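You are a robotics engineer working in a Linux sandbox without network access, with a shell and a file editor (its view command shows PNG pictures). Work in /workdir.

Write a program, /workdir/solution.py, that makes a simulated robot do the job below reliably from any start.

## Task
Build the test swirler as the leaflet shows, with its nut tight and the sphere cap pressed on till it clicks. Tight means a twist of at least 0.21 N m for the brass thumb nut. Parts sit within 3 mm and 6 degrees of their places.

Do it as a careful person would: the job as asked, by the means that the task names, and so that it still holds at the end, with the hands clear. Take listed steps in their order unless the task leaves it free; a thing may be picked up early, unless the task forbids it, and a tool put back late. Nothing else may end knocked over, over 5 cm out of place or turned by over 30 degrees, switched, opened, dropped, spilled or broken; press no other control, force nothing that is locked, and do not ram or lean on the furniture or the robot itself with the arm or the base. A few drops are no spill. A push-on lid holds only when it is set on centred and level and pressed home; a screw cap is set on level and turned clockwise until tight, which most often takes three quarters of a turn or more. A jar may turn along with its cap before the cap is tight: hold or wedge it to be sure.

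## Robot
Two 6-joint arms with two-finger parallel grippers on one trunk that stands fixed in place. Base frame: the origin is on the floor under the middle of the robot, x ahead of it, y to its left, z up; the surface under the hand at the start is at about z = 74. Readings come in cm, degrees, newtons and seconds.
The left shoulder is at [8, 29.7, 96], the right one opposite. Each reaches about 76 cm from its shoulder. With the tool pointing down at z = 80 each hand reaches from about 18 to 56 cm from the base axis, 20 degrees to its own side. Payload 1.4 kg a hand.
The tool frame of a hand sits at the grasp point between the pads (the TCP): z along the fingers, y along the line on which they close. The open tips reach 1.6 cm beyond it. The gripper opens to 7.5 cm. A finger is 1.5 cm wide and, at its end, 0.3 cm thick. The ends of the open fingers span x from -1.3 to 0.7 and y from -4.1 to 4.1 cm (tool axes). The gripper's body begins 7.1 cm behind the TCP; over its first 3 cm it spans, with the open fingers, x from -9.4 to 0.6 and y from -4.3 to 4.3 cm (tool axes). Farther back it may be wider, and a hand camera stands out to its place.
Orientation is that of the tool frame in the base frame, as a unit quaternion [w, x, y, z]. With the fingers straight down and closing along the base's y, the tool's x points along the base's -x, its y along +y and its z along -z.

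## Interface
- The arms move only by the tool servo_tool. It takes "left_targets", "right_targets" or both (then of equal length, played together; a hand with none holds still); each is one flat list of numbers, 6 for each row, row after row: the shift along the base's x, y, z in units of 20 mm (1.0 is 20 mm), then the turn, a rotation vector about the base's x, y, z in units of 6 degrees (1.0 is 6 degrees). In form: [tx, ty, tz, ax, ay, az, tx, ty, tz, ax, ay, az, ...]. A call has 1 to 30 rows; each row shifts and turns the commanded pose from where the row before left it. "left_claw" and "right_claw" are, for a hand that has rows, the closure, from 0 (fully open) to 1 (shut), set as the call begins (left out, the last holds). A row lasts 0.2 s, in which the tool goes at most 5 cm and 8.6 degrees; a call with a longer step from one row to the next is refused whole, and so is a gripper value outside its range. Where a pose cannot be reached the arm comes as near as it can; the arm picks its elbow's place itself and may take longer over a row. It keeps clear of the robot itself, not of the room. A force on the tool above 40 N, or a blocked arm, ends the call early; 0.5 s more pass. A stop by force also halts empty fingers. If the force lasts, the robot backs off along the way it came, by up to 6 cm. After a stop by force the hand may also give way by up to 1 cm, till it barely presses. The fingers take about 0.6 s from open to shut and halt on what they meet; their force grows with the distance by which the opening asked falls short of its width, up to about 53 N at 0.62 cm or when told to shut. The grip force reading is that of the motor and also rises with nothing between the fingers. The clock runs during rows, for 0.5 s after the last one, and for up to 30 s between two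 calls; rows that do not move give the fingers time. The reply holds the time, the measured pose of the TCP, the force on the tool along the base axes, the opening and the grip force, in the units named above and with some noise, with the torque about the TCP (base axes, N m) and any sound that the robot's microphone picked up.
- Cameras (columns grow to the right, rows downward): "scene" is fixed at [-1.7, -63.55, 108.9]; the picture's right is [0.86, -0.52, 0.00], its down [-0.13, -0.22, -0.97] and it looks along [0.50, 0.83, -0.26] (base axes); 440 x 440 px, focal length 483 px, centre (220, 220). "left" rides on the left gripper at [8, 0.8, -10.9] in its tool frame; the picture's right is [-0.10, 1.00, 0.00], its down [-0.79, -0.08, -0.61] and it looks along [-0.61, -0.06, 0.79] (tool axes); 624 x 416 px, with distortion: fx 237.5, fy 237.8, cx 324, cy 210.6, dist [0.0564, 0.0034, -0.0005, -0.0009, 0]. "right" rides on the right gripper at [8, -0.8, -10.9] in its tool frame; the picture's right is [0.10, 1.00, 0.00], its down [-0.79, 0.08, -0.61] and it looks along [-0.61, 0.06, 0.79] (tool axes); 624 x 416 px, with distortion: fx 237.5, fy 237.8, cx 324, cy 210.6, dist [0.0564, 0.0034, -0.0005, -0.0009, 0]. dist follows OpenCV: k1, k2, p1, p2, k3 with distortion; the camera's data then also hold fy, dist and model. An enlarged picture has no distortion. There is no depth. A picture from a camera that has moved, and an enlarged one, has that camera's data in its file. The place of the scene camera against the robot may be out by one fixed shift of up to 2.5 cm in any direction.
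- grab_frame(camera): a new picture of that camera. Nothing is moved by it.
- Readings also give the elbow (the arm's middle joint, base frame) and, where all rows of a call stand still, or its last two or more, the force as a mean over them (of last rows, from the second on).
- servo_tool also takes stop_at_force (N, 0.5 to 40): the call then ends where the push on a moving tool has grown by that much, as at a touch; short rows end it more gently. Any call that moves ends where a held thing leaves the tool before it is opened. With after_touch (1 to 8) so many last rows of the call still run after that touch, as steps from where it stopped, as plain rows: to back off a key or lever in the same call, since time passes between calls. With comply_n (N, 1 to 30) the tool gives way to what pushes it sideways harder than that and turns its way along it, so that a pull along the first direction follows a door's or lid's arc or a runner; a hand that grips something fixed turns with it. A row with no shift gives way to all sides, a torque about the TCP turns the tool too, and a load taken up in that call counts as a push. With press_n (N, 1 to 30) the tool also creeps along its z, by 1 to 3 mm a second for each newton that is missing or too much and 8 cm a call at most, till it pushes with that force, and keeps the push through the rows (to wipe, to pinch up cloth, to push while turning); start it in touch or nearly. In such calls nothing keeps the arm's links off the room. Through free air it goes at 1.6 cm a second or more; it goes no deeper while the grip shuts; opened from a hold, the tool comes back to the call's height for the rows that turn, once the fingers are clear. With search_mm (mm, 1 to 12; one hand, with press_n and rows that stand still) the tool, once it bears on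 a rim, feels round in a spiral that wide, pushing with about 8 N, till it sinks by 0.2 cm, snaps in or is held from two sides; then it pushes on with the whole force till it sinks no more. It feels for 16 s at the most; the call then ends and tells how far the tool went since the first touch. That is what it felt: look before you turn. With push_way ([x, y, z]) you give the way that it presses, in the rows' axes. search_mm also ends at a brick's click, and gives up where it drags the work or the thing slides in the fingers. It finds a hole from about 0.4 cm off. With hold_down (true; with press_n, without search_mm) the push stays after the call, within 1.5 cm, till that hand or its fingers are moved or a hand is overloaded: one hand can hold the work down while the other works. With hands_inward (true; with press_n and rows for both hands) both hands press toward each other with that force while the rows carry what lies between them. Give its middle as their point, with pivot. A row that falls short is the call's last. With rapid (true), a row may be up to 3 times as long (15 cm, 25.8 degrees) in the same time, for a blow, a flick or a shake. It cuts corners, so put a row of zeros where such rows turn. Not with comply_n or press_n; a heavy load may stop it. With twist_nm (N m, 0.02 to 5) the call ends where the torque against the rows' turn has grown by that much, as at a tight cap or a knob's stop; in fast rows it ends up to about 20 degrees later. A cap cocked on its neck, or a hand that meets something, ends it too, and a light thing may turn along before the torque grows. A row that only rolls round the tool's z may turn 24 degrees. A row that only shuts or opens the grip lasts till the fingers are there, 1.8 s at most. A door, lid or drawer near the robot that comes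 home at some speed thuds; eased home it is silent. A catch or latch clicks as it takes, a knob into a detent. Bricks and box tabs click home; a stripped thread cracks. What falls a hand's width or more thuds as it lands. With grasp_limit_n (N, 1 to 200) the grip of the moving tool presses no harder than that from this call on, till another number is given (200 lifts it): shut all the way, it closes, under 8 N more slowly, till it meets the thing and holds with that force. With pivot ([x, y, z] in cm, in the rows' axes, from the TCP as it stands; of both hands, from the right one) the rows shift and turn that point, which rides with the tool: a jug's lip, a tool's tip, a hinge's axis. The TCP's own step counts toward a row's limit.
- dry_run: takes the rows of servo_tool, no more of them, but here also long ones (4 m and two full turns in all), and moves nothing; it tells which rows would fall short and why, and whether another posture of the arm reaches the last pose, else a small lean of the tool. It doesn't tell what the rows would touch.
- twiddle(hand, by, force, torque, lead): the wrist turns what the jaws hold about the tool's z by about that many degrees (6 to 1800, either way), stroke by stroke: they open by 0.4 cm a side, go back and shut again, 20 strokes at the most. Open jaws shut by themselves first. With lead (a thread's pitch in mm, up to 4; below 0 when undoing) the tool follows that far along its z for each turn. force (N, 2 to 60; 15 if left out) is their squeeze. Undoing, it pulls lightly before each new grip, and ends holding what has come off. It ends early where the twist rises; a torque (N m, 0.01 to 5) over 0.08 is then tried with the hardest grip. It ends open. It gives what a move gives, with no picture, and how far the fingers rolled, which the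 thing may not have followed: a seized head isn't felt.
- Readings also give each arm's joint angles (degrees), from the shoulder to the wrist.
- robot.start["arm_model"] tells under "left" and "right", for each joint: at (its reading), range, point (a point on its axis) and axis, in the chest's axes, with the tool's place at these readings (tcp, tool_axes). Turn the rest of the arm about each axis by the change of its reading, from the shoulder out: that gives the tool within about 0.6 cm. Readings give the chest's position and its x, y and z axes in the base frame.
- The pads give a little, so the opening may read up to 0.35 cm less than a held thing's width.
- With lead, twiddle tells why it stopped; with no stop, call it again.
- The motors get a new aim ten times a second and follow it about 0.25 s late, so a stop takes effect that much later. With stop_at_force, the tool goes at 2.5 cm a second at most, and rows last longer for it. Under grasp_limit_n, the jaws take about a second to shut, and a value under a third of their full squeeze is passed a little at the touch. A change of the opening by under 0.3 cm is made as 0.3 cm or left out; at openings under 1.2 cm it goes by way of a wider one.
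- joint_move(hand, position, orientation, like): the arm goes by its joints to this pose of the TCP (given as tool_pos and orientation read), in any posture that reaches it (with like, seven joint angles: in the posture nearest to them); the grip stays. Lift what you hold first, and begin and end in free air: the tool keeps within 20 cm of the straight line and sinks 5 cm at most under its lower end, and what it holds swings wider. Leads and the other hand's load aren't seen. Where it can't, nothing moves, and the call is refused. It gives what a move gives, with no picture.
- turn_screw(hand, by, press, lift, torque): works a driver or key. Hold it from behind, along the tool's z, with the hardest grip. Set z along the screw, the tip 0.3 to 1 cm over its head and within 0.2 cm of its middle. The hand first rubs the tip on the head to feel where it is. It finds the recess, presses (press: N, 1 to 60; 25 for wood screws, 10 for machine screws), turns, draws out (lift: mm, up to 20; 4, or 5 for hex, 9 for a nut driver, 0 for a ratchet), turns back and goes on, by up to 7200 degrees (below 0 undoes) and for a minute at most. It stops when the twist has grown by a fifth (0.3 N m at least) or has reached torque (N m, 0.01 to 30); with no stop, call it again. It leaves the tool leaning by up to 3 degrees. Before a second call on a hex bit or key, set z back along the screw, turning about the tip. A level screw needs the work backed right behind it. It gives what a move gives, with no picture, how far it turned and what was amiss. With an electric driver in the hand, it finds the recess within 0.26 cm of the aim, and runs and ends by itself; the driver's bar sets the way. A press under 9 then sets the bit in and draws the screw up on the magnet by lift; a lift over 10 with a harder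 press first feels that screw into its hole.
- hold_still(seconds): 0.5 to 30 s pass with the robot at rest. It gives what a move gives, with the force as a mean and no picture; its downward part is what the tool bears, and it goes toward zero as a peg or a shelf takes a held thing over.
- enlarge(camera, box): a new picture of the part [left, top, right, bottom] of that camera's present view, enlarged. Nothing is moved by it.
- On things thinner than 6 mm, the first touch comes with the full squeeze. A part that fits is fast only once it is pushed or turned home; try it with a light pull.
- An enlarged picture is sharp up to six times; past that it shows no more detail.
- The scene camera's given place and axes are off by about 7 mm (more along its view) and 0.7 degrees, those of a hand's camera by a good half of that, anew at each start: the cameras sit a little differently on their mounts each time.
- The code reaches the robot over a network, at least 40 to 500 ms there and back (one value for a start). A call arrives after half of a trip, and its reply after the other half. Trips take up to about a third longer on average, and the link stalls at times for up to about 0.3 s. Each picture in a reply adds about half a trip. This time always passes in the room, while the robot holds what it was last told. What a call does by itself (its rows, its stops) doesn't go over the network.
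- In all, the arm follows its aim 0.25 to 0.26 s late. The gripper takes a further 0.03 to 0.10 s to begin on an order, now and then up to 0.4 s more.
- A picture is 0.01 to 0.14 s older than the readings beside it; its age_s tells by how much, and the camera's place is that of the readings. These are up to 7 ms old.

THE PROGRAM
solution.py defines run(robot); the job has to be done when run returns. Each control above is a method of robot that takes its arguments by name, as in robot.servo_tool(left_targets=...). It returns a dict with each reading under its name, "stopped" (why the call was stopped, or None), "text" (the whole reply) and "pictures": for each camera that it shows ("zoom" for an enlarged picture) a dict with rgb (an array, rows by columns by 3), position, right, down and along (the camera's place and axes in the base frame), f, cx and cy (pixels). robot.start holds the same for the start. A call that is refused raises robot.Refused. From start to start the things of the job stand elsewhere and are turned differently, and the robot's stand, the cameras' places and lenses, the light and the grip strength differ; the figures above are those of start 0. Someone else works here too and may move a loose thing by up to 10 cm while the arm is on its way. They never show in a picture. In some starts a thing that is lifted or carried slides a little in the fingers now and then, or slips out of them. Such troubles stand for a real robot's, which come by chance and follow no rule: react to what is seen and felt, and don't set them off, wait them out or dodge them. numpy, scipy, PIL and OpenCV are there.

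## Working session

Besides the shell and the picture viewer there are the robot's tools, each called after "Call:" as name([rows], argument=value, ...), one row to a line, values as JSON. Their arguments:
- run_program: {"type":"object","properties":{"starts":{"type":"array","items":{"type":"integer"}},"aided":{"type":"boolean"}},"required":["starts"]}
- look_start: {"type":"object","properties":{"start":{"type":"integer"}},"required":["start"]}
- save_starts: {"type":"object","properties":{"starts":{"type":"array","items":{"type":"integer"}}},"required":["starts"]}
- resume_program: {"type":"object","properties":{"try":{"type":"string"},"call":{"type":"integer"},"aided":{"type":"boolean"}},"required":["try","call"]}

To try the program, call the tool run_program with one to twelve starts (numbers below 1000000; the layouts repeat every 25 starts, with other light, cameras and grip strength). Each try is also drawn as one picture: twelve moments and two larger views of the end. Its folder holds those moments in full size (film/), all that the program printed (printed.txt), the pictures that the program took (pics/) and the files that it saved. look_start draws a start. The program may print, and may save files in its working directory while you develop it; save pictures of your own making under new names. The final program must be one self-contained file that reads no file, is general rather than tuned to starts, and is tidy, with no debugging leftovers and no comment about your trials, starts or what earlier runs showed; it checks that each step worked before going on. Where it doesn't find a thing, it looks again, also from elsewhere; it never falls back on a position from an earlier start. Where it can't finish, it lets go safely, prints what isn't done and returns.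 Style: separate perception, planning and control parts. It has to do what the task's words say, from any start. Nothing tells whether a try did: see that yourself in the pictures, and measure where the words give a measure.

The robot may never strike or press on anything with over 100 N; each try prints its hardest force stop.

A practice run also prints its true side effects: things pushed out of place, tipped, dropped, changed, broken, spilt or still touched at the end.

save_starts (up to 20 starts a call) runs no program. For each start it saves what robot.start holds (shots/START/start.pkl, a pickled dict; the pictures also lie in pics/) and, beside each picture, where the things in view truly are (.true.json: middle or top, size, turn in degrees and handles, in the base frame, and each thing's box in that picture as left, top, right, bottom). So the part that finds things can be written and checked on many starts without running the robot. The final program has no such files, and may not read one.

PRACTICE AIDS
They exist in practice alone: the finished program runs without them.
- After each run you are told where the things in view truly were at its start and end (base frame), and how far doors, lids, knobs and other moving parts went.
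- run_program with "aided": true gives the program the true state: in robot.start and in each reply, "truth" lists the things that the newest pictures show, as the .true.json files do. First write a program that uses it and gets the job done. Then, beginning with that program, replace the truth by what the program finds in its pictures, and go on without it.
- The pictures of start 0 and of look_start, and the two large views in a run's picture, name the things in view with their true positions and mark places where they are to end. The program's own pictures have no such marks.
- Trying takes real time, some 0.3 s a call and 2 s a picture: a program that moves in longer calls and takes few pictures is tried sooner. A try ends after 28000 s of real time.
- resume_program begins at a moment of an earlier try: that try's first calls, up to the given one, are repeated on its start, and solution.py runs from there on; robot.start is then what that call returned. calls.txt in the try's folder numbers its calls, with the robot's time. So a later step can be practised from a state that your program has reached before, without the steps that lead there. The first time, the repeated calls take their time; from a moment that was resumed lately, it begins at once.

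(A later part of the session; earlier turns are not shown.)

```bash
cd /workdir; cat src/i_eyes.py src/i_search.py src/m_control.py
```

```text
# =============================================================================
# Perception: measuring things from close by
# =============================================================================

class Eyes:
    GOOD, SURE = 0.45, 0.55  # shares of a shape's edges that have to be found

    def __init__(self, world, calibration):
        self.world, self.calibration = world, calibration

    def close_up(self, arm, thing, slack, sinking=0.0):
        points = apply(thing.pose, thing.kind.points)
        return arm.picture(np.vstack([points + unit(points - thing.middle) * slack, points - sinking * UP]))

    def view(self, arm):
        """A whole picture, sorted by colour."""
        picture, tool = arm.picture(), arm.pose
        hidden = [apply(tool @ T, part.corners) for part, T, _ in hand_shape(arm.gap).members]
        hidden += [apply(thing.pose, thing.kind.points) for thing in self.world.carried_by(arm)]
        return View(picture, arm.hand, arm.read, hidden)

    def survey(self, views):
        for view in views:
            view.picture.camera = self.calibration.camera(view.hand, view.read)
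        return Survey(views)

    def fingers(self, arm, doubt):
        """Learns from the fingers how the camera sits on the hand."""
        picture = arm.picture(apply(arm.pose, list(itertools.product([0], (-4.5, 4.5), (-3, 3)))))
        picture.camera = self.calibration.mount(arm.hand)
        sight = -unit(picture.camera[:3, 3]) * doubt[2]
        fit = max((Fit(picture, finger_edges(arm.gap), shift(*sight * k), doubt) for k in (0, -0.7, 0.7, -1.4, 1.4)),
                  key=lambda fit: fit.support)
        shown(picture, fit, 'fingers', to_step(fit.pose))
        return fit.support > 0.65 and self.calibration.learn_fingers(
            arm.hand, inv(picture.camera) @ fit.pose, fit.information)

    def sight_plate(self, arm, rough, anew=False):
        """Learns from the plate where the camera is; anew, also where the plate is."""
        plate = self.world.plate
        picture = self.close_up(arm, plate, 4 if rough else 1)
        fit = self.fit(arm, picture, [plate], plate.pose,
                       *(((2, 2, 1, 2.5, 2.5, 4), range(-15, 16, 10)) if rough else ((0.5, 0.5, 0.5, 1, 1, 1.5),)))
        if fit.support < self.SURE:
            return not rough and self.sight_plate(arm, True)
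        if anew:
            self.calibration.put_plate(fit.pose)
        learnt = self.calibration.learn_plate(arm.hand, arm.read, inv(picture.camera) @ fit.pose, fit.information)
        plate.put(self.calibration.plate())
        return learnt

    def covers(self, arm, picture, own):
        """What may stand between the camera and these things."""
        eye, near = picture.camera[:3, 3], []
        sight = own[0].middle - eye
        for other in self.world.things:
            share = np.clip((other.middle - eye) @ sight / (sight @ sight), 0, 1)
            if other not in own and (norm(eye + share * sight - other.middle)
                                     < other.kind.reach + own[0].kind.reach):
                near.append((other.kind.shape, other.pose))
        return Group([(hand_shape(arm.gap + 0.25), arm.pose)] + near)

    @staticmethod
    def body(things, frame):
        return Group([(thing.kind.shape, inv(frame) @ thing.pose) for thing in things])

    def fit(self, arm, picture, own, frame, doubt, turns=(0,)):
        """Fits some things as one body; doubt and the turns to try count in the given frame."""
        shape, covers = self.body(own, frame), self.covers(arm, picture, own)
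        best = max((Fit(picture, shape, frame @ turn(z=angle), doubt, covers) for angle in turns),
                   key=lambda fit: fit.support)
        best.motion = best.pose @ inv(frame)
        shown(picture, best, own[0].kind.name, best.step)
        return best

    def standing(self, arm, thing, picture=None, without=None, doubt=(0.6, 0.6, 0.2, 0.4, 0.4, 2), turns=(0,)):
        """A thing on the table as it is seen from here; None if it isn't about where it was."""
        picture = picture or self.close_up(arm, thing, 1.5)
        own = [part for part in [thing] + self.world.carried_by(thing) if part is not without]
        frame = shift(*thing.middle[:2], TABLE)
        fit = self.fit(arm, picture, own, frame, doubt, turns)
        if fit.support < self.GOOD:
            return None
        seen = fit.motion @ thing.pose
        level = shift(*fit.pose[:2, 3], TABLE) @ turn(z=heading(fit.pose[:3, 0]))
        thing.put(level @ inv(frame) @ thing.pose)
        return seen

    def identify(self, arm, thing):
        """Tells whether a thing is truly about where a survey put it, and how it is turned."""
        if thing.kind is PLATE:
            turns = range(0, 360 if self.world.carried_by(thing) else 40, 10)
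        elif len(thing.kind.headings(thing.pose)) > 1:
            turns = (0, -10, 10, 180, 170, 190)
        else:
            turns = (0,)
        picture = self.close_up(arm, thing, 2.5)
        return self.standing(arm, thing, picture, doubt=(1, 1, 0.2, 0.4, 0.4, 4), turns=turns) is not None

    def locate(self, arm, thing):
        """Like standing, but also for a thing in a host."""
        if thing.host is None:
            return self.standing(arm, thing)
        seen = self.standing(arm, thing.host, self.close_up(arm, thing, 3.5))
        return None if seen is None else seen @ thing.local

    def held(self, arm, thing):
        """A thing's pose in the tool's frame, as far as the camera tells it; a clear slide is remembered."""
        picture = self.close_up(arm, thing, 1.0, sinking=1.5)
        sight = PAD * UP - self.calibration.mount(arm.hand)[:3, 3]
        frame = arm.pose @ shift(z=PAD) @ turn(y=heading(sight[[2, 0]]))
        shape, covers = self.body([thing], frame), self.covers(arm, picture, [thing])
        method = EdgeOnFit if thing.kind is VANE and arm.gap < 1 else GripFit
        stayed = method(picture, shape, frame, covers)
        slid = max([method(picture, shape, guess, covers)
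                    for guess in stayed.slid_guesses(unit(-frame[2, :3] * [1, 0, 1]))] + [stayed],
                   key=lambda fit: fit.support)
        fit = slid if slid.support > max(1.25 * stayed.support, method.GOOD) else stayed
        note('  options', stayed.support, slid.support, to_step(inv(frame) @ slid.pose))
        shown(picture, fit, 'held ' + thing.kind.name, difference(frame, fit.pose))
        seen = fit.pose @ inv(frame) @ thing.pose if fit.support > method.GOOD else thing.pose
        if fit is not stayed:
            thing.put(seen, arm)
        return inv(arm.pose) @ seen

    def seated(self, arm, thing):
        """How far (a step) a thing is from where it was put in its host; None if it isn't seen."""
        picture = self.close_up(arm, thing, 3.5)
        host = self.standing(arm, thing.host, picture, without=thing)
        if host is None:
            return None
        true_place = thing.host.pose
        thing.host.put(host)
        fit = self.fit(arm, picture, [thing], thing.pose, (0.1, 0.1, 0.3, 1.5, 1.5, 1.5))
        thing.host.put(true_place)
        return fit.step if fit.support >= self.GOOD else None


# =============================================================================
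# Perception: finding a part that lies anyhow
# =============================================================================

class Clues:
    """The edges in a picture that no known thing accounts for, sorted by the way they run."""

    WAYS = 12
    SLACK = 0.22  # how far a known edge may show from its place

    def __init__(self, picture, view, known, spot):
        """view: the whole picture from the same place. known: the shape of all known things."""
        self.picture, self.view, self.known, self.scale = picture, view, known, picture.scale(spot)
        self.eye = picture.camera[:3, 3]
        slopes = [np.clip(20 * slope / picture.noise, -3e4, 3e4).astype(np.int16) for slope in picture.slopes]
        edges = (cv2.Canny(*slopes, 100, 180, L2gradient=True) > 0) & (norm(picture.grain, axis=2) > 0.45)
        way = np.arctan2(picture.grain[..., 1], picture.grain[..., 0]) * self.WAYS / (2 * np.pi)
        drawn = np.zeros((self.WAYS,) + edges.shape, bool)
        drawn[self.indices(known.edges(self.eye, 2 / self.scale))] = True
        for k, some in enumerate(drawn):
            edges &= (abs(wrap(way - k, self.WAYS)) > 2) | (self.away(some) > self.SLACK)
        self.edges = edges
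        self.distances = np.stack([self.away(edges & (abs(wrap(way - k, self.WAYS)) < 1.3))
                                   for k in range(self.WAYS)])
        self.distances[:, [0, -1]] = self.distances[:, :, [0, -1]] = 9

    def away(self, pixels):
        return cv2.distanceTransform((~pixels).astype(np.uint8), cv2.DIST_L2, 3).clip(0, 999) / self.scale

    def indices(self, samples):
        """The way, the row and the column of edge samples."""
        pixels = self.picture.pixels(samples[..., :3])
        dx, dy = np.moveaxis(self.picture.pixels(samples[..., :3] + 0.01 * samples[..., 3:]) - pixels, -1, 0)
        columns, rows = np.moveaxis(np.clip(pixels + 0.5, 0, self.picture.size - 1).astype(int), -1, 0)
        return np.round(np.arctan2(dx, -dy) * self.WAYS / np.pi).astype(int) % self.WAYS, rows, columns

    def match(self, samples, tolerance):
        """For each edge sample, from 0 to 1: whether it lies on a clue."""
        return 1 / (1 + (self.distances[self.indices(samples)] / tolerance) ** 2)

    def open(self, points):
        return self.picture.shows(self.picture.pixels(points)) & ~self.known.hides(self.eye, points)

    def tinted(self, kind, points):
        return np.isin(self.view.names[self.view.look(points)[1]], [View.NAMES.index(name) for name in kind.tints])

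    def promise(self, kind, points):
        """How well the clues and the colour round some points would suit a part's middle."""
        blurred = cv2.GaussianBlur(self.edges.astype(np.float32), (0, 0), 0.6 * kind.reach * self.scale)
        density = blurred[self.indices(np.c_[points, 0 * points])[1:]] * self.scale * kind.reach
        return ((0.1 + np.minimum(density, 1) * self.picture.shows(self.picture.pixels(points)))
                * (0.3 + self.tinted(kind, points)))


class Search:
    """Draws poses by chance where there are clues, and improves ever fewer of them."""

    RADIUS = 13
    SIGHTS = Rotation.random(400, random_state=0).apply(UP)
    ROUNDS = ((3000, 12, 0.3), (600, 40, 0.22), (200, 60, 0.16), (80, 80, 0.12))  # poses, tries, tolerance
    DOUBT = np.repeat([0.2, 4], 3)
    UNMODELLED = np.diag(np.repeat([0.15, 0.3], 3) ** 2)

    def __init__(self, kind, clues, world):
        self.kind, self.clues, self.world = kind, clues, world
        self.random = np.random.default_rng(0)
        self.shape = Group([(kind.shape, shift(*-kind.middle))])  # all poses here are those of its middle
        self.points = kind.points - kind.middle
        outlines = [self.shape.edges(25 * sight, 0.2) for sight in self.SIGHTS]
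        self.outlines = np.array([edges[np.linspace(0, len(edges) - 1, 60).astype(int)] for edges in outlines])

    def near(self, spot):
        """How sure (0 to 1) the likeliest pose near a spot is, and that pose."""
        poses = self.first_draw(spot, 120000)
        scores = self.scores(poses, 0.4, 4)
        for count, tries, tolerance in self.ROUNDS:
            poses = self.best(poses, scores, count, 0.4)
            for size in (1.3 * tolerance, 0.6 * tolerance):
                poses, scores = self.improved(poses, tries, size, tolerance)
        found = [self.fitted(T) for T in self.best(poses, scores, 10, 1.0)]
        note('  found', *[x for s, T in found[:4] for x in (s, T[:3, 3], lean(T))])
        sureness, T = max(found, key=lambda pair: pair[0])
        return sureness, T @ shift(*-self.kind.middle)

    def first_draw(self, spot, count):
        """Half of the poses are as the part would lie on a level top, half are turned anyhow."""
        points = self.random.uniform(-1, 1, (4 * count, 3)) * [self.RADIUS, self.RADIUS, 7] + (*spot[:2], TABLE + 7)
        likely = (np.prod([clues.promise(self.kind, points) for clues in self.clues], 0) ** 1.5
                  * np.exp((TABLE - points[:, 2]) / 5) * (1e-6 + self.world.surroundings.may_hold(points)))
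        poses = np.tile(np.eye(4), (count, 1, 1))
        poses[:, :3, 3] = self.random.choice(points, count, p=likely / likely.sum())
        poses[:, :3, :3] = Rotation.random(count, random_state=0).as_matrix()
        headings = Rotation.from_rotvec(self.random.uniform(0, 7, (count // 2, 1)) * UP).as_matrix()
        poses[1::2, :3, :3] = headings @ self.random.choice(np.array(self.kind.lies), count // 2)[:, :3, :3]
        return poses

    def scores(self, poses, tolerance, every):
        if len(poses) > 10000:
            return np.hstack([self.scores(some, tolerance, every) for some in np.array_split(poses, 20)])
        back, middles, total = poses[:, :3, :3].transpose(0, 2, 1), poses[:, None, :3, 3], 0
        for clues in self.clues:
            sights = (back * (clues.eye - middles)).sum(2)
            outlines = self.outlines[(sights @ self.SIGHTS.T).argmax(1), ::every]
            samples = np.dstack([outlines[..., :3] @ back + middles, outlines[..., 3:] @ back])
            total += clues.match(samples, tolerance).mean(1)
        return total * np.interp(self.kind.off_balance(poses), (3, 12), (1.12, 1))

    def improved(self, poses, tries, size, tolerance):
        """For each pose the best of some tries near it, and its score."""
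        steps = self.random.normal(size=(len(poses), tries, 6)) * size * (np.arange(tries) / tries)[:, None] ** 0.5
        tried = np.repeat(poses[:, None], tries, 1)
        turns = Rotation.from_rotvec(steps[..., 3:].reshape(-1, 3) / (0.8 * self.kind.reach)).as_matrix()
        tried[..., :3, :3] = turns.reshape(-1, tries, 3, 3) @ tried[..., :3, :3]
        tried[..., :3, 3] += steps[..., :3]
        scores = self.scores(tried.reshape(-1, 4, 4), tolerance, 1 + (tolerance > 0.2)).reshape(-1, tries)
        return tried[np.arange(len(poses)), scores.argmax(1)], scores.max(1)

    def plausible(self, poses, slack):
        """Less than 1 for poses that float, lie inside something, or lean against nothing."""
        points = self.points @ poses[:, :3, :3].transpose(0, 2, 1) + poses[:, None, :3, 3]
        things, table = self.world.distance(points), points[..., 2].min(1) - TABLE
        unpropped = (self.kind.off_balance(poses) > 25 * slack) & (things.min(1) > slack)
        return (np.interp(abs(np.minimum(things.min(1).clip(0), table)), (slack, slack + 1), (1, 0.5))
                * np.interp((things < 0).mean(1), (0.35, 0.7), (1, 0.3)) * np.where(unpropped, 0.7, 1))

    def best(self, poses, scores, count, apart):
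        """The best poses that are unlike each other."""
        order = np.argsort(-scores)[:3 * count + 100]
        poses = poses[order[np.argsort(-scores[order] * self.plausible(poses[order], 0.5))]]
        marks = np.hstack([poses[:, :3, 3], poses[:, :3, 2] * self.kind.reach])
        neighbours, left = cKDTree(marks).query_ball_point(marks, apart), np.ones(len(poses), bool)
        for i, others in enumerate(neighbours):
            if left[i]:
                left[[j for j in others if j > i]] = False
        return poses[left][:count]

    def fitted(self, guess):
        """Fits a guess to each picture; gives how sure it is, and the pose that suits all pictures."""
        stiffness, pull, matches, tints = np.diag(self.DOUBT ** -2), 0, [], [[0]]
        for clues in self.clues:
            fit = Fit(clues.picture, self.shape, guess, self.DOUBT, clues.known)
            weight = inv(inv(fit.information + 1e-4 * np.eye(6)) + self.UNMODELLED)
            stiffness, pull = stiffness + weight, pull + weight @ fit.step
            samples = placed(fit.pose, self.shape.edges(apply(inv(fit.pose), clues.eye), 0.2))
            matches.append(np.where(clues.open(samples[:, :3]), clues.match(samples, 0.1), 0.35))
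            points = apply(fit.pose, 0.85 * self.points)
            tints.append(clues.tinted(self.kind, points[clues.open(points)]))
        T = guess @ from_step(np.linalg.solve(stiffness, pull))
        return np.hstack(matches).mean() * min(np.hstack(tints).mean() / 0.6, 1) * self.plausible(T[None], 0.35)[0], T


# =============================================================================
# Control: one arm, moved in true poses
# =============================================================================

class Trouble(Exception):
    """A move didn't work; lost is the thing that isn't where it was believed to be, if any."""

    def __init__(self, what, lost=None):
        super().__init__(what)
        self.lost = lost


def pose_read(readings, hand):
    w, x, y, z = readings[hand + '_orientation']
    return pose(Rotation.from_quat([x, y, z, w]).as_matrix(), readings[hand + '_tool_pos'])


def camera_read(data):
    u, _, v = np.linalg.svd(np.stack([data['right'], data['down'], data['along']], 1))
    return pose(u @ v, data['position'])


class Arm:
    ROW_UNITS = np.array([2, 2, 2, 6, 6, 6])

    def __init__(self, robot, hand, calibration):
        self.robot, self.hand, self.calibration = robot, hand, calibration
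        self.reply = robot.start
        self.read = self.aim = pose_read(self.reply, hand)
        self.heard = ''
        self.lift = 0.0  # N, upward: what the command is set to exert
        self.touching = False  # whether the tool may be held off its aim by what it touches

    @property
    def pose(self):
        """The tool's true pose."""
        return self.calibration.tool(self.hand, self.read)

    @property
    def gap(self):
        return self.reply[self.hand + '_finger_gap']

    @property
    def twist(self):
        """N m against a clockwise turn about the vertical."""
        return self.reply[self.hand + '_ft_torque'][2]

    def joint_room(self, tools):
        return self.calibration.chains[self.hand].margin(self.calibration.joints(self.hand, np.array(tools)))

    def call(self, name, **arguments):
        try:
            self.reply = getattr(self.robot, name)(**arguments)
        except self.robot.Refused as refusal:
            raise Trouble('the robot refused a call: %s' % refusal)
        self.heard += self.reply.get('heard', '')
        self.read = self.aim = pose_read(self.reply, self.hand)
        return self.reply

    def follow(self, tools, rest=2, gap=None, lift=None, touching=False, **options):
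        """Runs through the poses, a row each, and tells whether it got to the end."""
        chain = self.calibration.chains[self.hand]
        only_friction = norm(difference(self.aim, self.read)[:3]) < 0.3
        if tools and (self.joint_room(tools) < -2).any():
            raise Trouble('a pose is out of reach of the %s arm' % self.hand)
        reads = [between(self.aim, self.read, 0 if self.touching else 0.6 if only_friction else 1)]
        reads += [self.calibration.reading(self.hand, T) for T in tools]
        lifts = np.linspace(self.lift, self.lift if lift is None else lift, len(reads))
        commands = [chain.straining(T, force * UP) for T, force in zip(reads, lifts)]
        rows = [difference(A, B) / self.ROW_UNITS for A, B in zip(commands, commands[1:])]
        rows += [np.zeros(6)] * rest
        if gap is not None:
            options[self.hand + '_claw'] = float(np.clip(1 - gap / FULL_GAP, 0, 1))
        for first in range(0, len(rows), 30):
            options[self.hand + '_targets'] = np.ravel(rows[first:first + 30]).tolist()
            if self.call('servo_tool', **options)['stopped']:
                note('STOP', self.reply['stopped'])
                self.lift, self.touching = 0.0, False
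                return False
        self.aim, self.lift, self.touching = reads[-1], lifts[-1], touching
        return True

    def glide(self, goal, stride=1.0, **options):
        begin = self.calibration.tool(self.hand, self.aim) if self.touching else self.pose
        return self.follow(straight(begin, goal, stride), **options)

    def strain(self, lift):
        """Stays in place and takes up an upward force; a negative one presses down."""
        here = self.calibration.tool(self.hand, self.aim) if self.touching else self.pose
        return self.follow([here] * (2 + int(abs(lift - self.lift) / 3)), lift=lift, touching=self.touching)

    def settle(self, goal, tolerance=0.06):
        """Works off the sideways lag that the joints' friction leaves."""
        for _ in range(4):
            miss = difference(self.pose, goal)
            if norm(miss * [1, 1, 0, 0.1, 0.1, 0.1]) < tolerance:
                return
            self.glide(raised(goal, -miss[2]), 0.5)

    def open(self, gap):
        self.follow([], rest=3, gap=gap, touching=self.touching)

    def shut(self):
        self.follow([], rest=6, gap=0)

    def picture(self, points=None):
        """A picture from this hand's camera: whole, or enlarged round some points."""
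        if points is None:
            data = self.robot.grab_frame(camera=self.hand)['pictures'][self.hand]
        else:
            whole = Picture(self.robot.start['pictures'][self.hand],
                            self.calibration.camera(self.hand, self.read))
            data = self.robot.enlarge(camera=self.hand, box=whole.frame_round(points))['pictures']['zoom']
        return Picture(data, self.calibration.camera(self.hand, self.read))
```

```bash
cd /workdir; cat src/k_plan.py src/l_strategy.py
```

```text
# =============================================================================
# Planning: clearance, routes, and how to take a part from one place to another
# =============================================================================

def straight(A, B, stride=2.0):
    """Poses along the straight line from A to B, without A."""
    step = difference(A, B)
    count = int(np.ceil(max(norm(step[:3]) / stride, norm(step[3:]) / 7, 1e-6)))
    return [moved(A, step * k / count) for k in range(1, count + 1)]


def points_of(things, frame):
    """Points on the surfaces of some things, in the given frame."""
    return np.vstack([np.zeros((0, 3))] + [apply(inv(frame) @ thing.pose, thing.kind.points) for thing in things])


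class World:
    """The kit's things and their surroundings, as obstacles."""

    FAR = 3.0

    def __init__(self):
        self.things = [Thing(kind) for kind in (PLATE, RACK, HUB, SHROUD, PLUG, COLLAR, NUT, CAP)]
        self.plate, self.rack = self.things[:2]
        for slot in RACK_SLOTS:
            self.things.append(Thing(VANE))
            self.things[-1].put(self.rack.pose @ slot @ SUNK, self.rack)
        self.surroundings = Surroundings()

    def all(self, kind):
        return [thing for thing in self.things if thing.kind is kind]

    def carried_by(self, host):
        """All that goes where the host goes."""
        direct = [thing for thing in self.things if thing.host is host]
        return direct + [other for thing in direct for other in self.carried_by(thing)]

    @contextmanager
    def supposing(self, thing, place):
        """Lets a thing be somewhere else for a while."""
        before = thing.host, thing.local
        thing.put(place)
        try:
            yield
        finally:
            thing.host, thing.local = before

    def room_on_table(self, spots, without):
        """From each spot to the nearest outline of a thing or of the free table."""
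        outlines = np.vstack([apply(thing.pose, thing.kind.points)[:, :2] for thing in self.things
                              if thing.host is None and thing not in without])
        return np.minimum(cKDTree(outlines).query(spots)[0], self.surroundings.room_on_table(spots))

    def unclaimed(self, spot):
        """Whether nothing that is known stands at a spot on the table."""
        return (self.surroundings.may_hold(spot)
                and all(thing.kind.shape.distance(apply(inv(thing.pose), spot + 0.5 * UP)) > 0
                        and norm((thing.middle - spot)[:2]) > 0.7 * thing.kind.radius
                        for thing in self.things if thing.host is None))

    def distance(self, points, without=()):
        """From each point to the nearest thing, up to FAR."""
        flat = points.reshape(-1, 3)
        low, high = flat.min(0), flat.max(0)
        nearest = np.minimum(self.surroundings.distance(flat), self.FAR)
        for thing in self.things:
            if thing in without:
                continue
            middle, reach = thing.middle, thing.kind.reach + self.FAR
            if norm(np.clip(middle, low, high) - middle) < reach:
                near = np.flatnonzero(((flat - middle) ** 2).sum(1) < reach ** 2)
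                found = thing.kind.shape.distance(apply(inv(thing.pose), flat[near]))
                nearest[near] = np.minimum(nearest[near], found)
        return nearest.reshape(points.shape[:-1])

    def clearance(self, tools, points, margins=0.0, without=()):
        """For each tool pose: the room between its points and the things, and the table."""
        tools = np.asarray(tools)
        spread = points @ tools[:, :3, :3].transpose(0, 2, 1) + tools[:, None, :3, 3]
        return ((self.distance(spread, without) - margins).min(1),
                (spread[..., 2] - TABLE - margins).min(1))


Transfer = namedtuple('Transfer', 'cost hand thing grip')
Target = namedtuple('Target', 'host places travel spinning', defaults=[True])  # in the host's frame


def places_of(target, kind):
    """All poses in which a part of this kind fills the target, in its host's frame."""
    symmetries = kind.symmetries if target.spinning else [np.eye(4)]
    return np.array([place @ S for place in target.places for S in symmetries])


def grip_on(arm, thing):
    return Grip(inv(thing.local), arm.gap, 0)


def frame_of(target):
    return np.eye(4) if target.host is None else target.host.pose


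class Planner:
    JOINT_ROOM = 3.0
    ROOM = 1.5  # kept round the hand on its way
    APPROACH = 3.5  # the hand comes straight down from this high
    HOVER = 1.5  # a part is lined up this high over the mouth of its seat
    OPENING, LETTING_GO = 1.4, 0.8  # the gap beyond a part's width
    AT_HOME = box((-13, 30), (-9, 9), (-40, 3))  # the space that a waiting arm takes, in its tool's frame

    def __init__(self, world, calibration):
        self.world, self.calibration = world, calibration
        self.random = np.random.default_rng(0)

    def joint_room(self, hand, tools):
        return self.calibration.chains[hand].margin(self.calibration.joints(hand, tools))

    def home(self, hand):
        """Where an arm waits; the right one, which does less of the work, swings well aside."""
        swing = turn(z=-30 if hand == 'right' else 0)
        return shift(*self.calibration.chains[hand].base) @ swing @ shift(19, 0, 98) @ POINTING_DOWN

    def room_to_other_arm(self, hand, tools, points):
        back = inv(self.home(other_hand(hand))) @ np.asarray(tools)
        return self.AT_HOME.distance(points @ back[:, :3, :3].transpose(0, 2, 1) + back[:, None, :3, 3]).min(1)

    def room(self, hand, tools, points, margins, without=()):
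        """For each tool pose: how far its points are from all else, the other arm at home included."""
        return np.min([self.room_to_other_arm(hand, tools, points),
                       *self.world.clearance(tools, points, margins, without)], 0)

    def viewpoints(self, hand, target, points, margins, without=()):
        """Free poses, drawn by chance, from which the hand's camera sees a point; the nearest first."""
        eyes = self.random.uniform((18, -36, 98), (56, 36, 113), (2500, 3))
        eyes = eyes[np.argsort(norm(eyes - target, axis=1))[:700]]
        ahead = heading(target[:2] - self.calibration.chains[hand].base)
        tools = np.array([aimed(eye, target, ahead + self.random.uniform(-100, 100)) for eye in eyes])
        tools = tools[self.joint_room(hand, tools) > 8]
        tools = tools[(tools[:, 2] @ np.c_[points, np.ones(len(points))].T).min(1) > AIRSPACE[2] + 2]
        if len(tools) == 0:
            return tools
        return tools[self.room(hand, tools, points[::2], margins[::2], without) > 1]

    def varied(self, hand, tools, count):
        """Some of the poses, with joint angles as unlike as can be; a middling one first."""
        q = self.calibration.joints(hand, tools) / [1, 1, 1, 1, 1, 3]
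        chosen = [np.argmin(norm(q - q.mean(0), axis=1))]
        while len(chosen) < count:
            chosen.append(np.argmax(norm(q[:, None] - q[chosen], axis=2).min(1)))
        return tools[chosen[:1] + sorted(chosen[1:], key=lambda i: q[i, 5])]

    def stroke(self, hand, tool, gap, without):
        """The longest free clockwise turn of an upright tool: its first and last angle from the given pose."""
        angles = np.arange(360, -361, -4)
        tools = np.array([tool @ turn(z=-angle) for angle in angles])
        free = ((self.joint_room(hand, tools) > self.JOINT_ROOM)
                & (self.joint_room(hand, raised(tools, self.APPROACH)) > 0)
                & (self.room(hand, tools, hand_points(gap), HAND_MARGINS, without) > 0.1))
        runs = label(free)[0]
        if not runs.any():
            return None
        longest = angles[runs == np.bincount(runs[free]).argmax()]
        return longest[0], longest[-1]

    def posture_costs(self, hand, tools, rise):
        """How awkward each tool pose is; infinite if it, or the way up from it, is out of reach."""
        room = np.minimum(self.joint_room(hand, tools), self.joint_room(hand, raised(tools, rise)))
        roll = np.nan_to_num(self.calibration.joints(hand, tools)[:, 5])
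        cost = (np.degrees(np.arccos(np.clip(-tools[:, 2, 2], -1, 1))) / 50 + 3 * abs(tools[:, 2, 1])
                + np.maximum(15 - room, 0) / 12 + abs(roll) / 300)
        return np.where(room > self.JOINT_ROOM, cost, np.inf)

    def best_pose(self, hand, tools, rise, gap, without, least=0.08):
        """The cost and index of the best of some tool poses, to be left straight upward."""
        costs, best = self.posture_costs(hand, tools, rise), (np.inf, None)
        heights = np.linspace(0, rise, 2 + int(rise / 3))
        for i in np.argsort(costs):
            if costs[i] >= best[0]:
                break
            way = [raised(tools[i], h) for h in heights]
            things, table = self.world.clearance(way, hand_points(gap), HAND_MARGINS, without)
            if (min(things.min(), table.min()) > least
                    and self.room_to_other_arm(hand, way, PALM_POINTS).min() > self.ROOM):
                best = min(best, (costs[i] + 1.5 * max(0, 1 - things.min()) ** 2, i), key=lambda b: b[0])
        return best

    def placing(self, hand, thing, grip, target, least=0.08):
        """The cost of the best place in the target for a part held so, and that place."""
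        places = places_of(target, thing.kind)
        cost, i = self.best_pose(hand, frame_of(target) @ places @ grip.pose, target.travel + self.HOVER,
                                 grip.width + self.LETTING_GO, [thing] + self.world.carried_by(thing), least)
        return cost, None if i is None else places[i]

    def transfer(self, things, target, hands=HANDS):
        """The best way to take one of the things into the target in one grip; None if there is none."""
        kind, options = things[0].kind, []
        places = frame_of(target) @ places_of(target, kind)
        grips, symmetries = kind.grips, kind.symmetries
        if not target.spinning:
            grips = [grip._replace(pose=S @ grip.pose) for grip in grips for S in symmetries]
            symmetries = np.eye(4)[None]
        for hand, grip in itertools.product(hands, grips):
            fixed = grip.cost + 0.5 * hands.index(hand)
            placing = self.posture_costs(hand, places @ grip.pose, target.travel + self.HOVER).min()
            for thing in things:
                tools = thing.pose @ symmetries @ grip.pose
                least = fixed + placing + self.posture_costs(hand, tools, self.APPROACH).min()
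                options.append((least, fixed, hand, thing, grip, tools))
        best, placings = Transfer(np.inf, None, None, None), {}
        for least, fixed, hand, thing, grip, tools in sorted(options, key=lambda option: option[0]):
            if least >= best.cost:
                break
            key = hand, id(grip)
            if key not in placings:
                placings[key] = self.placing(hand, thing, grip, target)[0]
            if fixed + placings[key] < best.cost:
                cost, i = self.best_pose(hand, tools, self.APPROACH, grip.width + self.OPENING, [thing])
                if fixed + placings[key] + cost < best.cost:
                    best = Transfer(fixed + placings[key] + cost, hand, thing,
                                    grip._replace(pose=symmetries[i] @ grip.pose))
        return None if best.hand is None else best

    def peering(self, hand, hover, gap, thing, host):
        """A free pose near hover from which the camera sees enough of the host past the thing in the hand."""
        offsets = np.array([(0, 0, 0), (0, 0, -1.5)] + [
            turn(z=angle)[:3, :3] @ (away, 0, drop)
            for away in (4, 7, 10, 13, 17) for angle in range(0, 360, 30) for drop in (0, -4, -8)])
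        tools = np.array([shift(*offset) @ hover for offset in offsets])
        marks = points_of([host] + self.world.carried_by(host), np.eye(4))
        marks = marks[norm((marks - hover[:3, 3])[:, :2], axis=1) < 10][::17]
        covers = Group([(hand_shape(gap), np.eye(4)), (thing.kind.shape, thing.local)])
        points = np.vstack([hand_points(gap), apply(thing.local, thing.kind.points)])
        camera, best, most = self.calibration.mount(hand), hover, 0
        for tool in tools[self.joint_room(hand, tools) > 1]:
            local = apply(inv(tool), marks)
            ahead = apply(inv(camera), local)
            share = np.mean((abs(ahead[:, :2]) < ahead[:, 2:] * [1.1, 0.8]).all(1) & ~covers.hides(camera[:3, 3], local))
            if share > most + 0.05 and (most == 0 or self.room(hand, [tool], points, 0, [thing])[0] > self.ROOM):
                best, most = tool, share
            if most > 0.45:
                break
        note('  peering', most, best[:3, 3] - hover[:3, 3])
        return best

    def sweep(self, hand, A, B):
        """Poses on the way from A to B with all joints turning evenly, without A."""
        chain = self.calibration.chains[hand]
        q0, q1 = chain.joints(A), chain.joints(B)
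        fine = [chain.forward(q) for q in np.linspace(q0, q1, 5)]
        steps = np.array([difference(a, b) for a, b in zip(fine, fine[1:])])
        count = int(np.ceil(4 * max(norm(steps[:, :3], axis=1).max() / 2.5,
                                    norm(steps[:, 3:], axis=1).max() / 7, 1e-6)))
        return [chain.forward(q) for q in np.linspace(q0, q1, count + 1)[1:-1]] + [B]

    def lifted(self, hand, T, height):
        """T brought to a height, or as near it as the arm gets by drawing in toward its base."""
        inward = np.r_[unit(self.calibration.chains[hand].base - T[:2, 3]), 0]
        shares, backs = np.meshgrid((1, 0.75, 0.5, 0.25, 0), range(16), indexing='ij')
        options = np.tile(T, (shares.size, 1, 1))
        options[:, :3, 3] += np.outer(backs, inward) + np.outer(shares, UP) * (height - T[2, 3])
        reached = np.flatnonzero(self.joint_room(hand, options) > 1)
        return options[reached[0]] if len(reached) else T

    def ways(self, hand, start, goal):
        """The corners of ways to try: arches, and detours by a place where the tool changes its height."""
        chain, lifted = self.calibration.chains[hand], partial(self.lifted, hand)
        low, high = start[2, 3], goal[2, 3]
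        heights = [(max(low, high) + rise,) * 2 for rise in (0, 2, 4, 7, 10, 13, 16)]
        ways = [[start, lifted(start, first), lifted(goal, last), goal] for first, last in heights]
        heights += [(low + a, high + b) for a, b in itertools.product((0, 2.5, 5), repeat=2)]
        for first, last in heights:
            leave, arrive = lifted(start, first), lifted(goal, last)
            for _ in range(16):
                share = min(self.random.uniform(0, 1.6), 1)
                via = chain.forward((1 - share) * chain.joints(start) + share * chain.joints(goal))
                via = moved(via, self.random.normal(size=6) * [7, 7, 0, 3, 3, 12])
                ways.append([start, leave, lifted(via, first), lifted(via, last), arrive, goal])
        return [np.array(way) for way in ways if self.joint_room(hand, np.array(way[1:-1])).min() > -1]

    def way_cost(self, corners, loaded):
        """A way's length; with a load, also how far that would fall, the more so near the table's borders."""
        steps = norm([difference(A, B) / [1, 1, 1, 8, 8, 8] for A, B in zip(corners, corners[1:])], axis=1)
        middles = (corners[1:, :3, 3] + corners[:-1, :3, 3]) / 2
        exposure = 1 + 3 * np.exp(-self.world.surroundings.room_on_table(middles) / 8)
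        return steps @ (1 + loaded * exposure * ((middles[:, 2] - TABLE) / 7) ** 2)

    def route(self, hand, start, goal, gap, load):
        """Rows for a free way between two poses, slow where it is tight; None if there is none."""
        bodies = [(hand_points(gap), HAND_MARGINS)] + [(points_of(load, start), 0.0)] * bool(load)

        def room(tools):
            return np.stack([self.room(hand, tools, *body, load) for body in bodies], 1)

        def lack(tools, found):
            """By how much the room falls short; near the ends, no more is asked than there is at them."""
            away = np.stack([norm(tools[:, :3, 3] - T[:3, 3], axis=1) for T in (start, goal)], 1)[..., None]
            wanted = np.minimum((ends - 0.15 + 0.1 * np.maximum(away - 7, 0)).min(1), self.ROOM)
            return (wanted - found).max() if found.min() > min(ends.min() - 0.15, 0.3) else np.inf

        ends, best, least = room([start, goal]), None, 1.0
        for corners in sorted(self.ways(hand, start, goal), key=partial(self.way_cost, loaded=bool(load))):
            if lack(corners[1:-1], room(corners[1:-1])) >= least:
                continue
            tools = [T for A, B in zip(corners, corners[1:]) if norm(difference(A, B)) > 1e-3
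                     for T in self.sweep(hand, A, B)] or [goal]
            if lack(np.array(tools[::3]), room(tools[::3])) >= least:
                continue
            fine = np.array([T for A, B in zip([start] + tools, tools) for T in (between(A, B, 0.5), B)])
            found = room(fine)
            if lack(fine, found) < least:
                tight = minimum_filter1d(found.min(1), 5) < 0.9 * self.ROOM
                best, least = list(fine[tight | (np.arange(len(fine)) % 2 == 1)]), lack(fine, found)
                if least <= 0:
                    break
        note('  route', least, len(best or ()))
        return best


def aimed(eye, target, facing):
    """A tool pose whose camera, at eye, sees the target clear of the fingers."""
    z = unit(np.subtract(target, eye))
    y = unit(np.cross(z, turn(z=facing)[:3, :3] @ [-1, 0, 0]))
    return pose(np.stack([np.cross(y, z), y, z], 1), eye) @ turn(y=16) @ shift(-8, 0, 10.9)


# =============================================================================
# Planning: which move comes next
# =============================================================================

Move = namedtuple('Move', 'transfer target')


class Strategy:
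    EASY = 2.2  # a transfer that costs more is worth a move that prepares it
    SPOTS = np.array(list(itertools.product(np.arange(26.0, 52), np.arange(-18.0, 42))))

    def __init__(self, world, planner):
        self.world, self.planner, self.plate = world, planner, world.plate

    def loose(self, kind):
        return [thing for thing in self.world.all(kind) if thing.host is not self.plate]

    def vacant(self, host, places, kind):
        filled = [apply(thing.local, kind.middle) for thing in self.world.all(kind) if thing.host is host]
        return [place for place in places
                if all(norm(apply(place, kind.middle) - middle) > 1.2 for middle in filled)]

    def seats(self, kind):
        return Target(self.plate, self.vacant(self.plate, kind.seats, kind), kind.travel)

    def next_move(self, kind):
        """The move that puts a part of this kind on the plate, or that prepares for it."""
        settling = self.settle_plate()
        if settling:
            return settling
        things, seats = self.loose(kind), self.seats(kind)
        direct = self.planner.transfer(things, seats)
        if direct is None or direct.cost > self.EASY:
            to_beat = np.inf if direct is None else direct.cost - 0.7
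            helping = self.help_vanes(things, to_beat) if kind is VANE else self.relay(things[0], seats, to_beat)
            if helping:
                return helping
        return direct and Move(direct, seats)

    def work_costs(self, spots):
        """How bad spots are for the plate, by the left arm's reach and its room to turn above them."""
        reach = norm(spots - self.planner.calibration.chains['left'].base, axis=-1)
        overhead = self.world.surroundings.distance(np.c_[spots, np.full(len(spots), TABLE + 24)])
        return np.maximum(reach - 42, 0) + np.maximum(32 - reach, 0) + np.maximum(15 - overhead, 0)

    def settle_plate(self):
        """A move toward having the plate at a good spot for the work; None if it is at one."""
        plate, here = self.plate, self.plate.pose[:2, 3]
        if self.work_costs(here[None])[0] < 2.5:
            return None
        small = [thing for thing in self.world.things if thing.host is None and thing.kind in ORDER]
        spots = self.SPOTS[self.work_costs(self.SPOTS) < 1.5]
        spots = spots[self.world.room_on_table(spots, [plate] + small) > PLATE.radius + 1.2]
        gaps = np.array([norm(spots - thing.middle[:2], axis=1) - thing.kind.radius - PLATE.radius
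                         for thing in small] + [np.full(len(spots), 9.0)])
        room = np.minimum(self.world.room_on_table(spots, [plate] + small) - PLATE.radius,
                          np.where(gaps > 1, gaps, 9).min(0))
        costs = (self.work_costs(spots) + 4 * (gaps <= 1).sum(0) + np.maximum(3 - room, 0)
                 + norm(spots - here, axis=1) / 20)
        for i in np.argsort(costs)[:30:3]:
            target = Target(None, [shift(*spots[i], TABLE)], 0)
            blockers = [thing for thing, gap in zip(small, gaps[:, i]) if gap <= 1]
            move = self.set_aside(blockers[0], spots[i]) if blockers else self.move([plate], target)
            if move:
                return move
        return None

    def move(self, things, target):
        transfer = self.planner.transfer(things, target)
        return transfer and Move(transfer, target)

    def set_aside(self, thing, reserved):
        """Takes a part out of the way of a spot that the plate is to have."""
        for spot in self.free_spots(thing, reserved)[:8]:
            move = self.move([thing], Target(None, [shift(*spot, TABLE) @ thing.kind.rests[0]], 0))
            if move:
                return move
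        return None

    def put_away(self, arm, thing):
        """Where a part that is in the hand can be left; None if there is no such place."""
        targets = [Target(None, [shift(*spot, TABLE) @ turn(z=angle) @ rest for rest in thing.kind.rests
                                 for angle in (range(0, 360, 30) if lean(rest) > 1 else [0])], 0)
                   for spot in self.free_spots(thing)[:10]]
        if thing.kind is VANE:
            targets.insert(0, Target(self.world.rack, self.rack_slots(), SLOT_DEPTH))
        for target in targets:
            if target.places and self.planner.placing(arm.hand, thing, grip_on(arm, thing), target)[1] is not None:
                return target
        return None

    def rack_slots(self):
        return self.vacant(self.world.rack, [slot @ SUNK for slot in RACK_SLOTS], VANE)

    def relay(self, thing, seats, to_beat):
        """Takes a part to a spot on the table from which its seat is easier to reach."""
        best, least = None, np.inf
        for spot in self.free_spots(thing)[:12]:
            for place in [shift(*spot, TABLE) @ turn(z=angle) @ rest for rest in thing.kind.rests
                          for angle in (range(0, 360, 60) if lean(rest) > 1 else [0])]:
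                with self.world.supposing(thing, place):
                    onward = self.planner.transfer([thing], seats)
                if onward and onward.cost < min(to_beat, least):
                    target = Target(None, [place], 0)
                    there = self.planner.transfer([thing], target)
                    if there and there.cost + onward.cost < least:
                        best, least = Move(there, target), there.cost + onward.cost
        return best

    def free_spots(self, thing, reserved=None):
        """Places on the table with room for a thing and the hand round it, the handiest first."""
        grid = self.SPOTS
        room = self.world.room_on_table(grid, [thing]) - thing.kind.radius
        if reserved is not None:
            room = np.minimum(room, norm(grid - reserved, axis=1) - PLATE.radius - thing.kind.radius)
        reach = np.max([norm(grid - chain.base, axis=1) for chain in self.planner.calibration.chains.values()], 0)
        cost = np.maximum(reach - 42, 0) / 5 + np.maximum(5 - room, 0)
        spots = []
        for i in np.argsort(cost):
            if room[i] > 1.5 and all(norm(grid[i] - spot) > 3 for spot in spots):
                spots.append(grid[i])
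        return spots

    def plain_cost(self, vane):
        """The cost of taking a vane upright by its faces."""
        grip = VANE.grips[0]
        return self.planner.best_pose('left', vane.pose @ VANE.symmetries @ grip.pose, Planner.APPROACH,
                                      grip.width + Planner.OPENING, [vane])[0]

    def help_vanes(self, vanes, to_beat):
        """Turns the plate if a vane is handy, else takes a vane to a handier slot of the rack."""
        handiest = min(vanes, key=self.plain_cost)
        if self.plain_cost(handiest) < 1.2:
            return self.turn_plate(handiest, to_beat)
        rack, options = self.world.rack, []
        for slot in self.rack_slots():
            with self.world.supposing(handiest, rack.pose @ slot):
                options.append((self.plain_cost(handiest), slot))
        handy = [slot for cost, slot in options if cost < min(1.2, min(c for c, _ in options) + 0.2)]
        return self.move(vanes, Target(rack, handy, SLOT_DEPTH)) if handy else None

    def turn_plate(self, vane, to_beat):
        """Turns the plate so that most of its vacant slots are easy to reach."""
        plate, grip = self.plate, VANE.grips[0]
        vacant, options = self.seats(VANE).places, []
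        for angle in range(-180, 180, 20):
            place = plate.pose @ turn(z=angle)
            with self.world.supposing(plate, place):
                costs = [self.planner.placing('left', vane, grip, Target(plate, [seat], SLOT_DEPTH))[0]
                         for seat in vacant]
            if min(costs) + self.plain_cost(vane) < min(to_beat, self.EASY):
                options.append((np.minimum(costs, 3).sum() + abs(angle) / 400, place))
        for _, place in sorted(options, key=lambda option: option[0]):
            move = self.move([plate], Target(None, [place], 0, spinning=False))
            if move:
                return move
        return None
```

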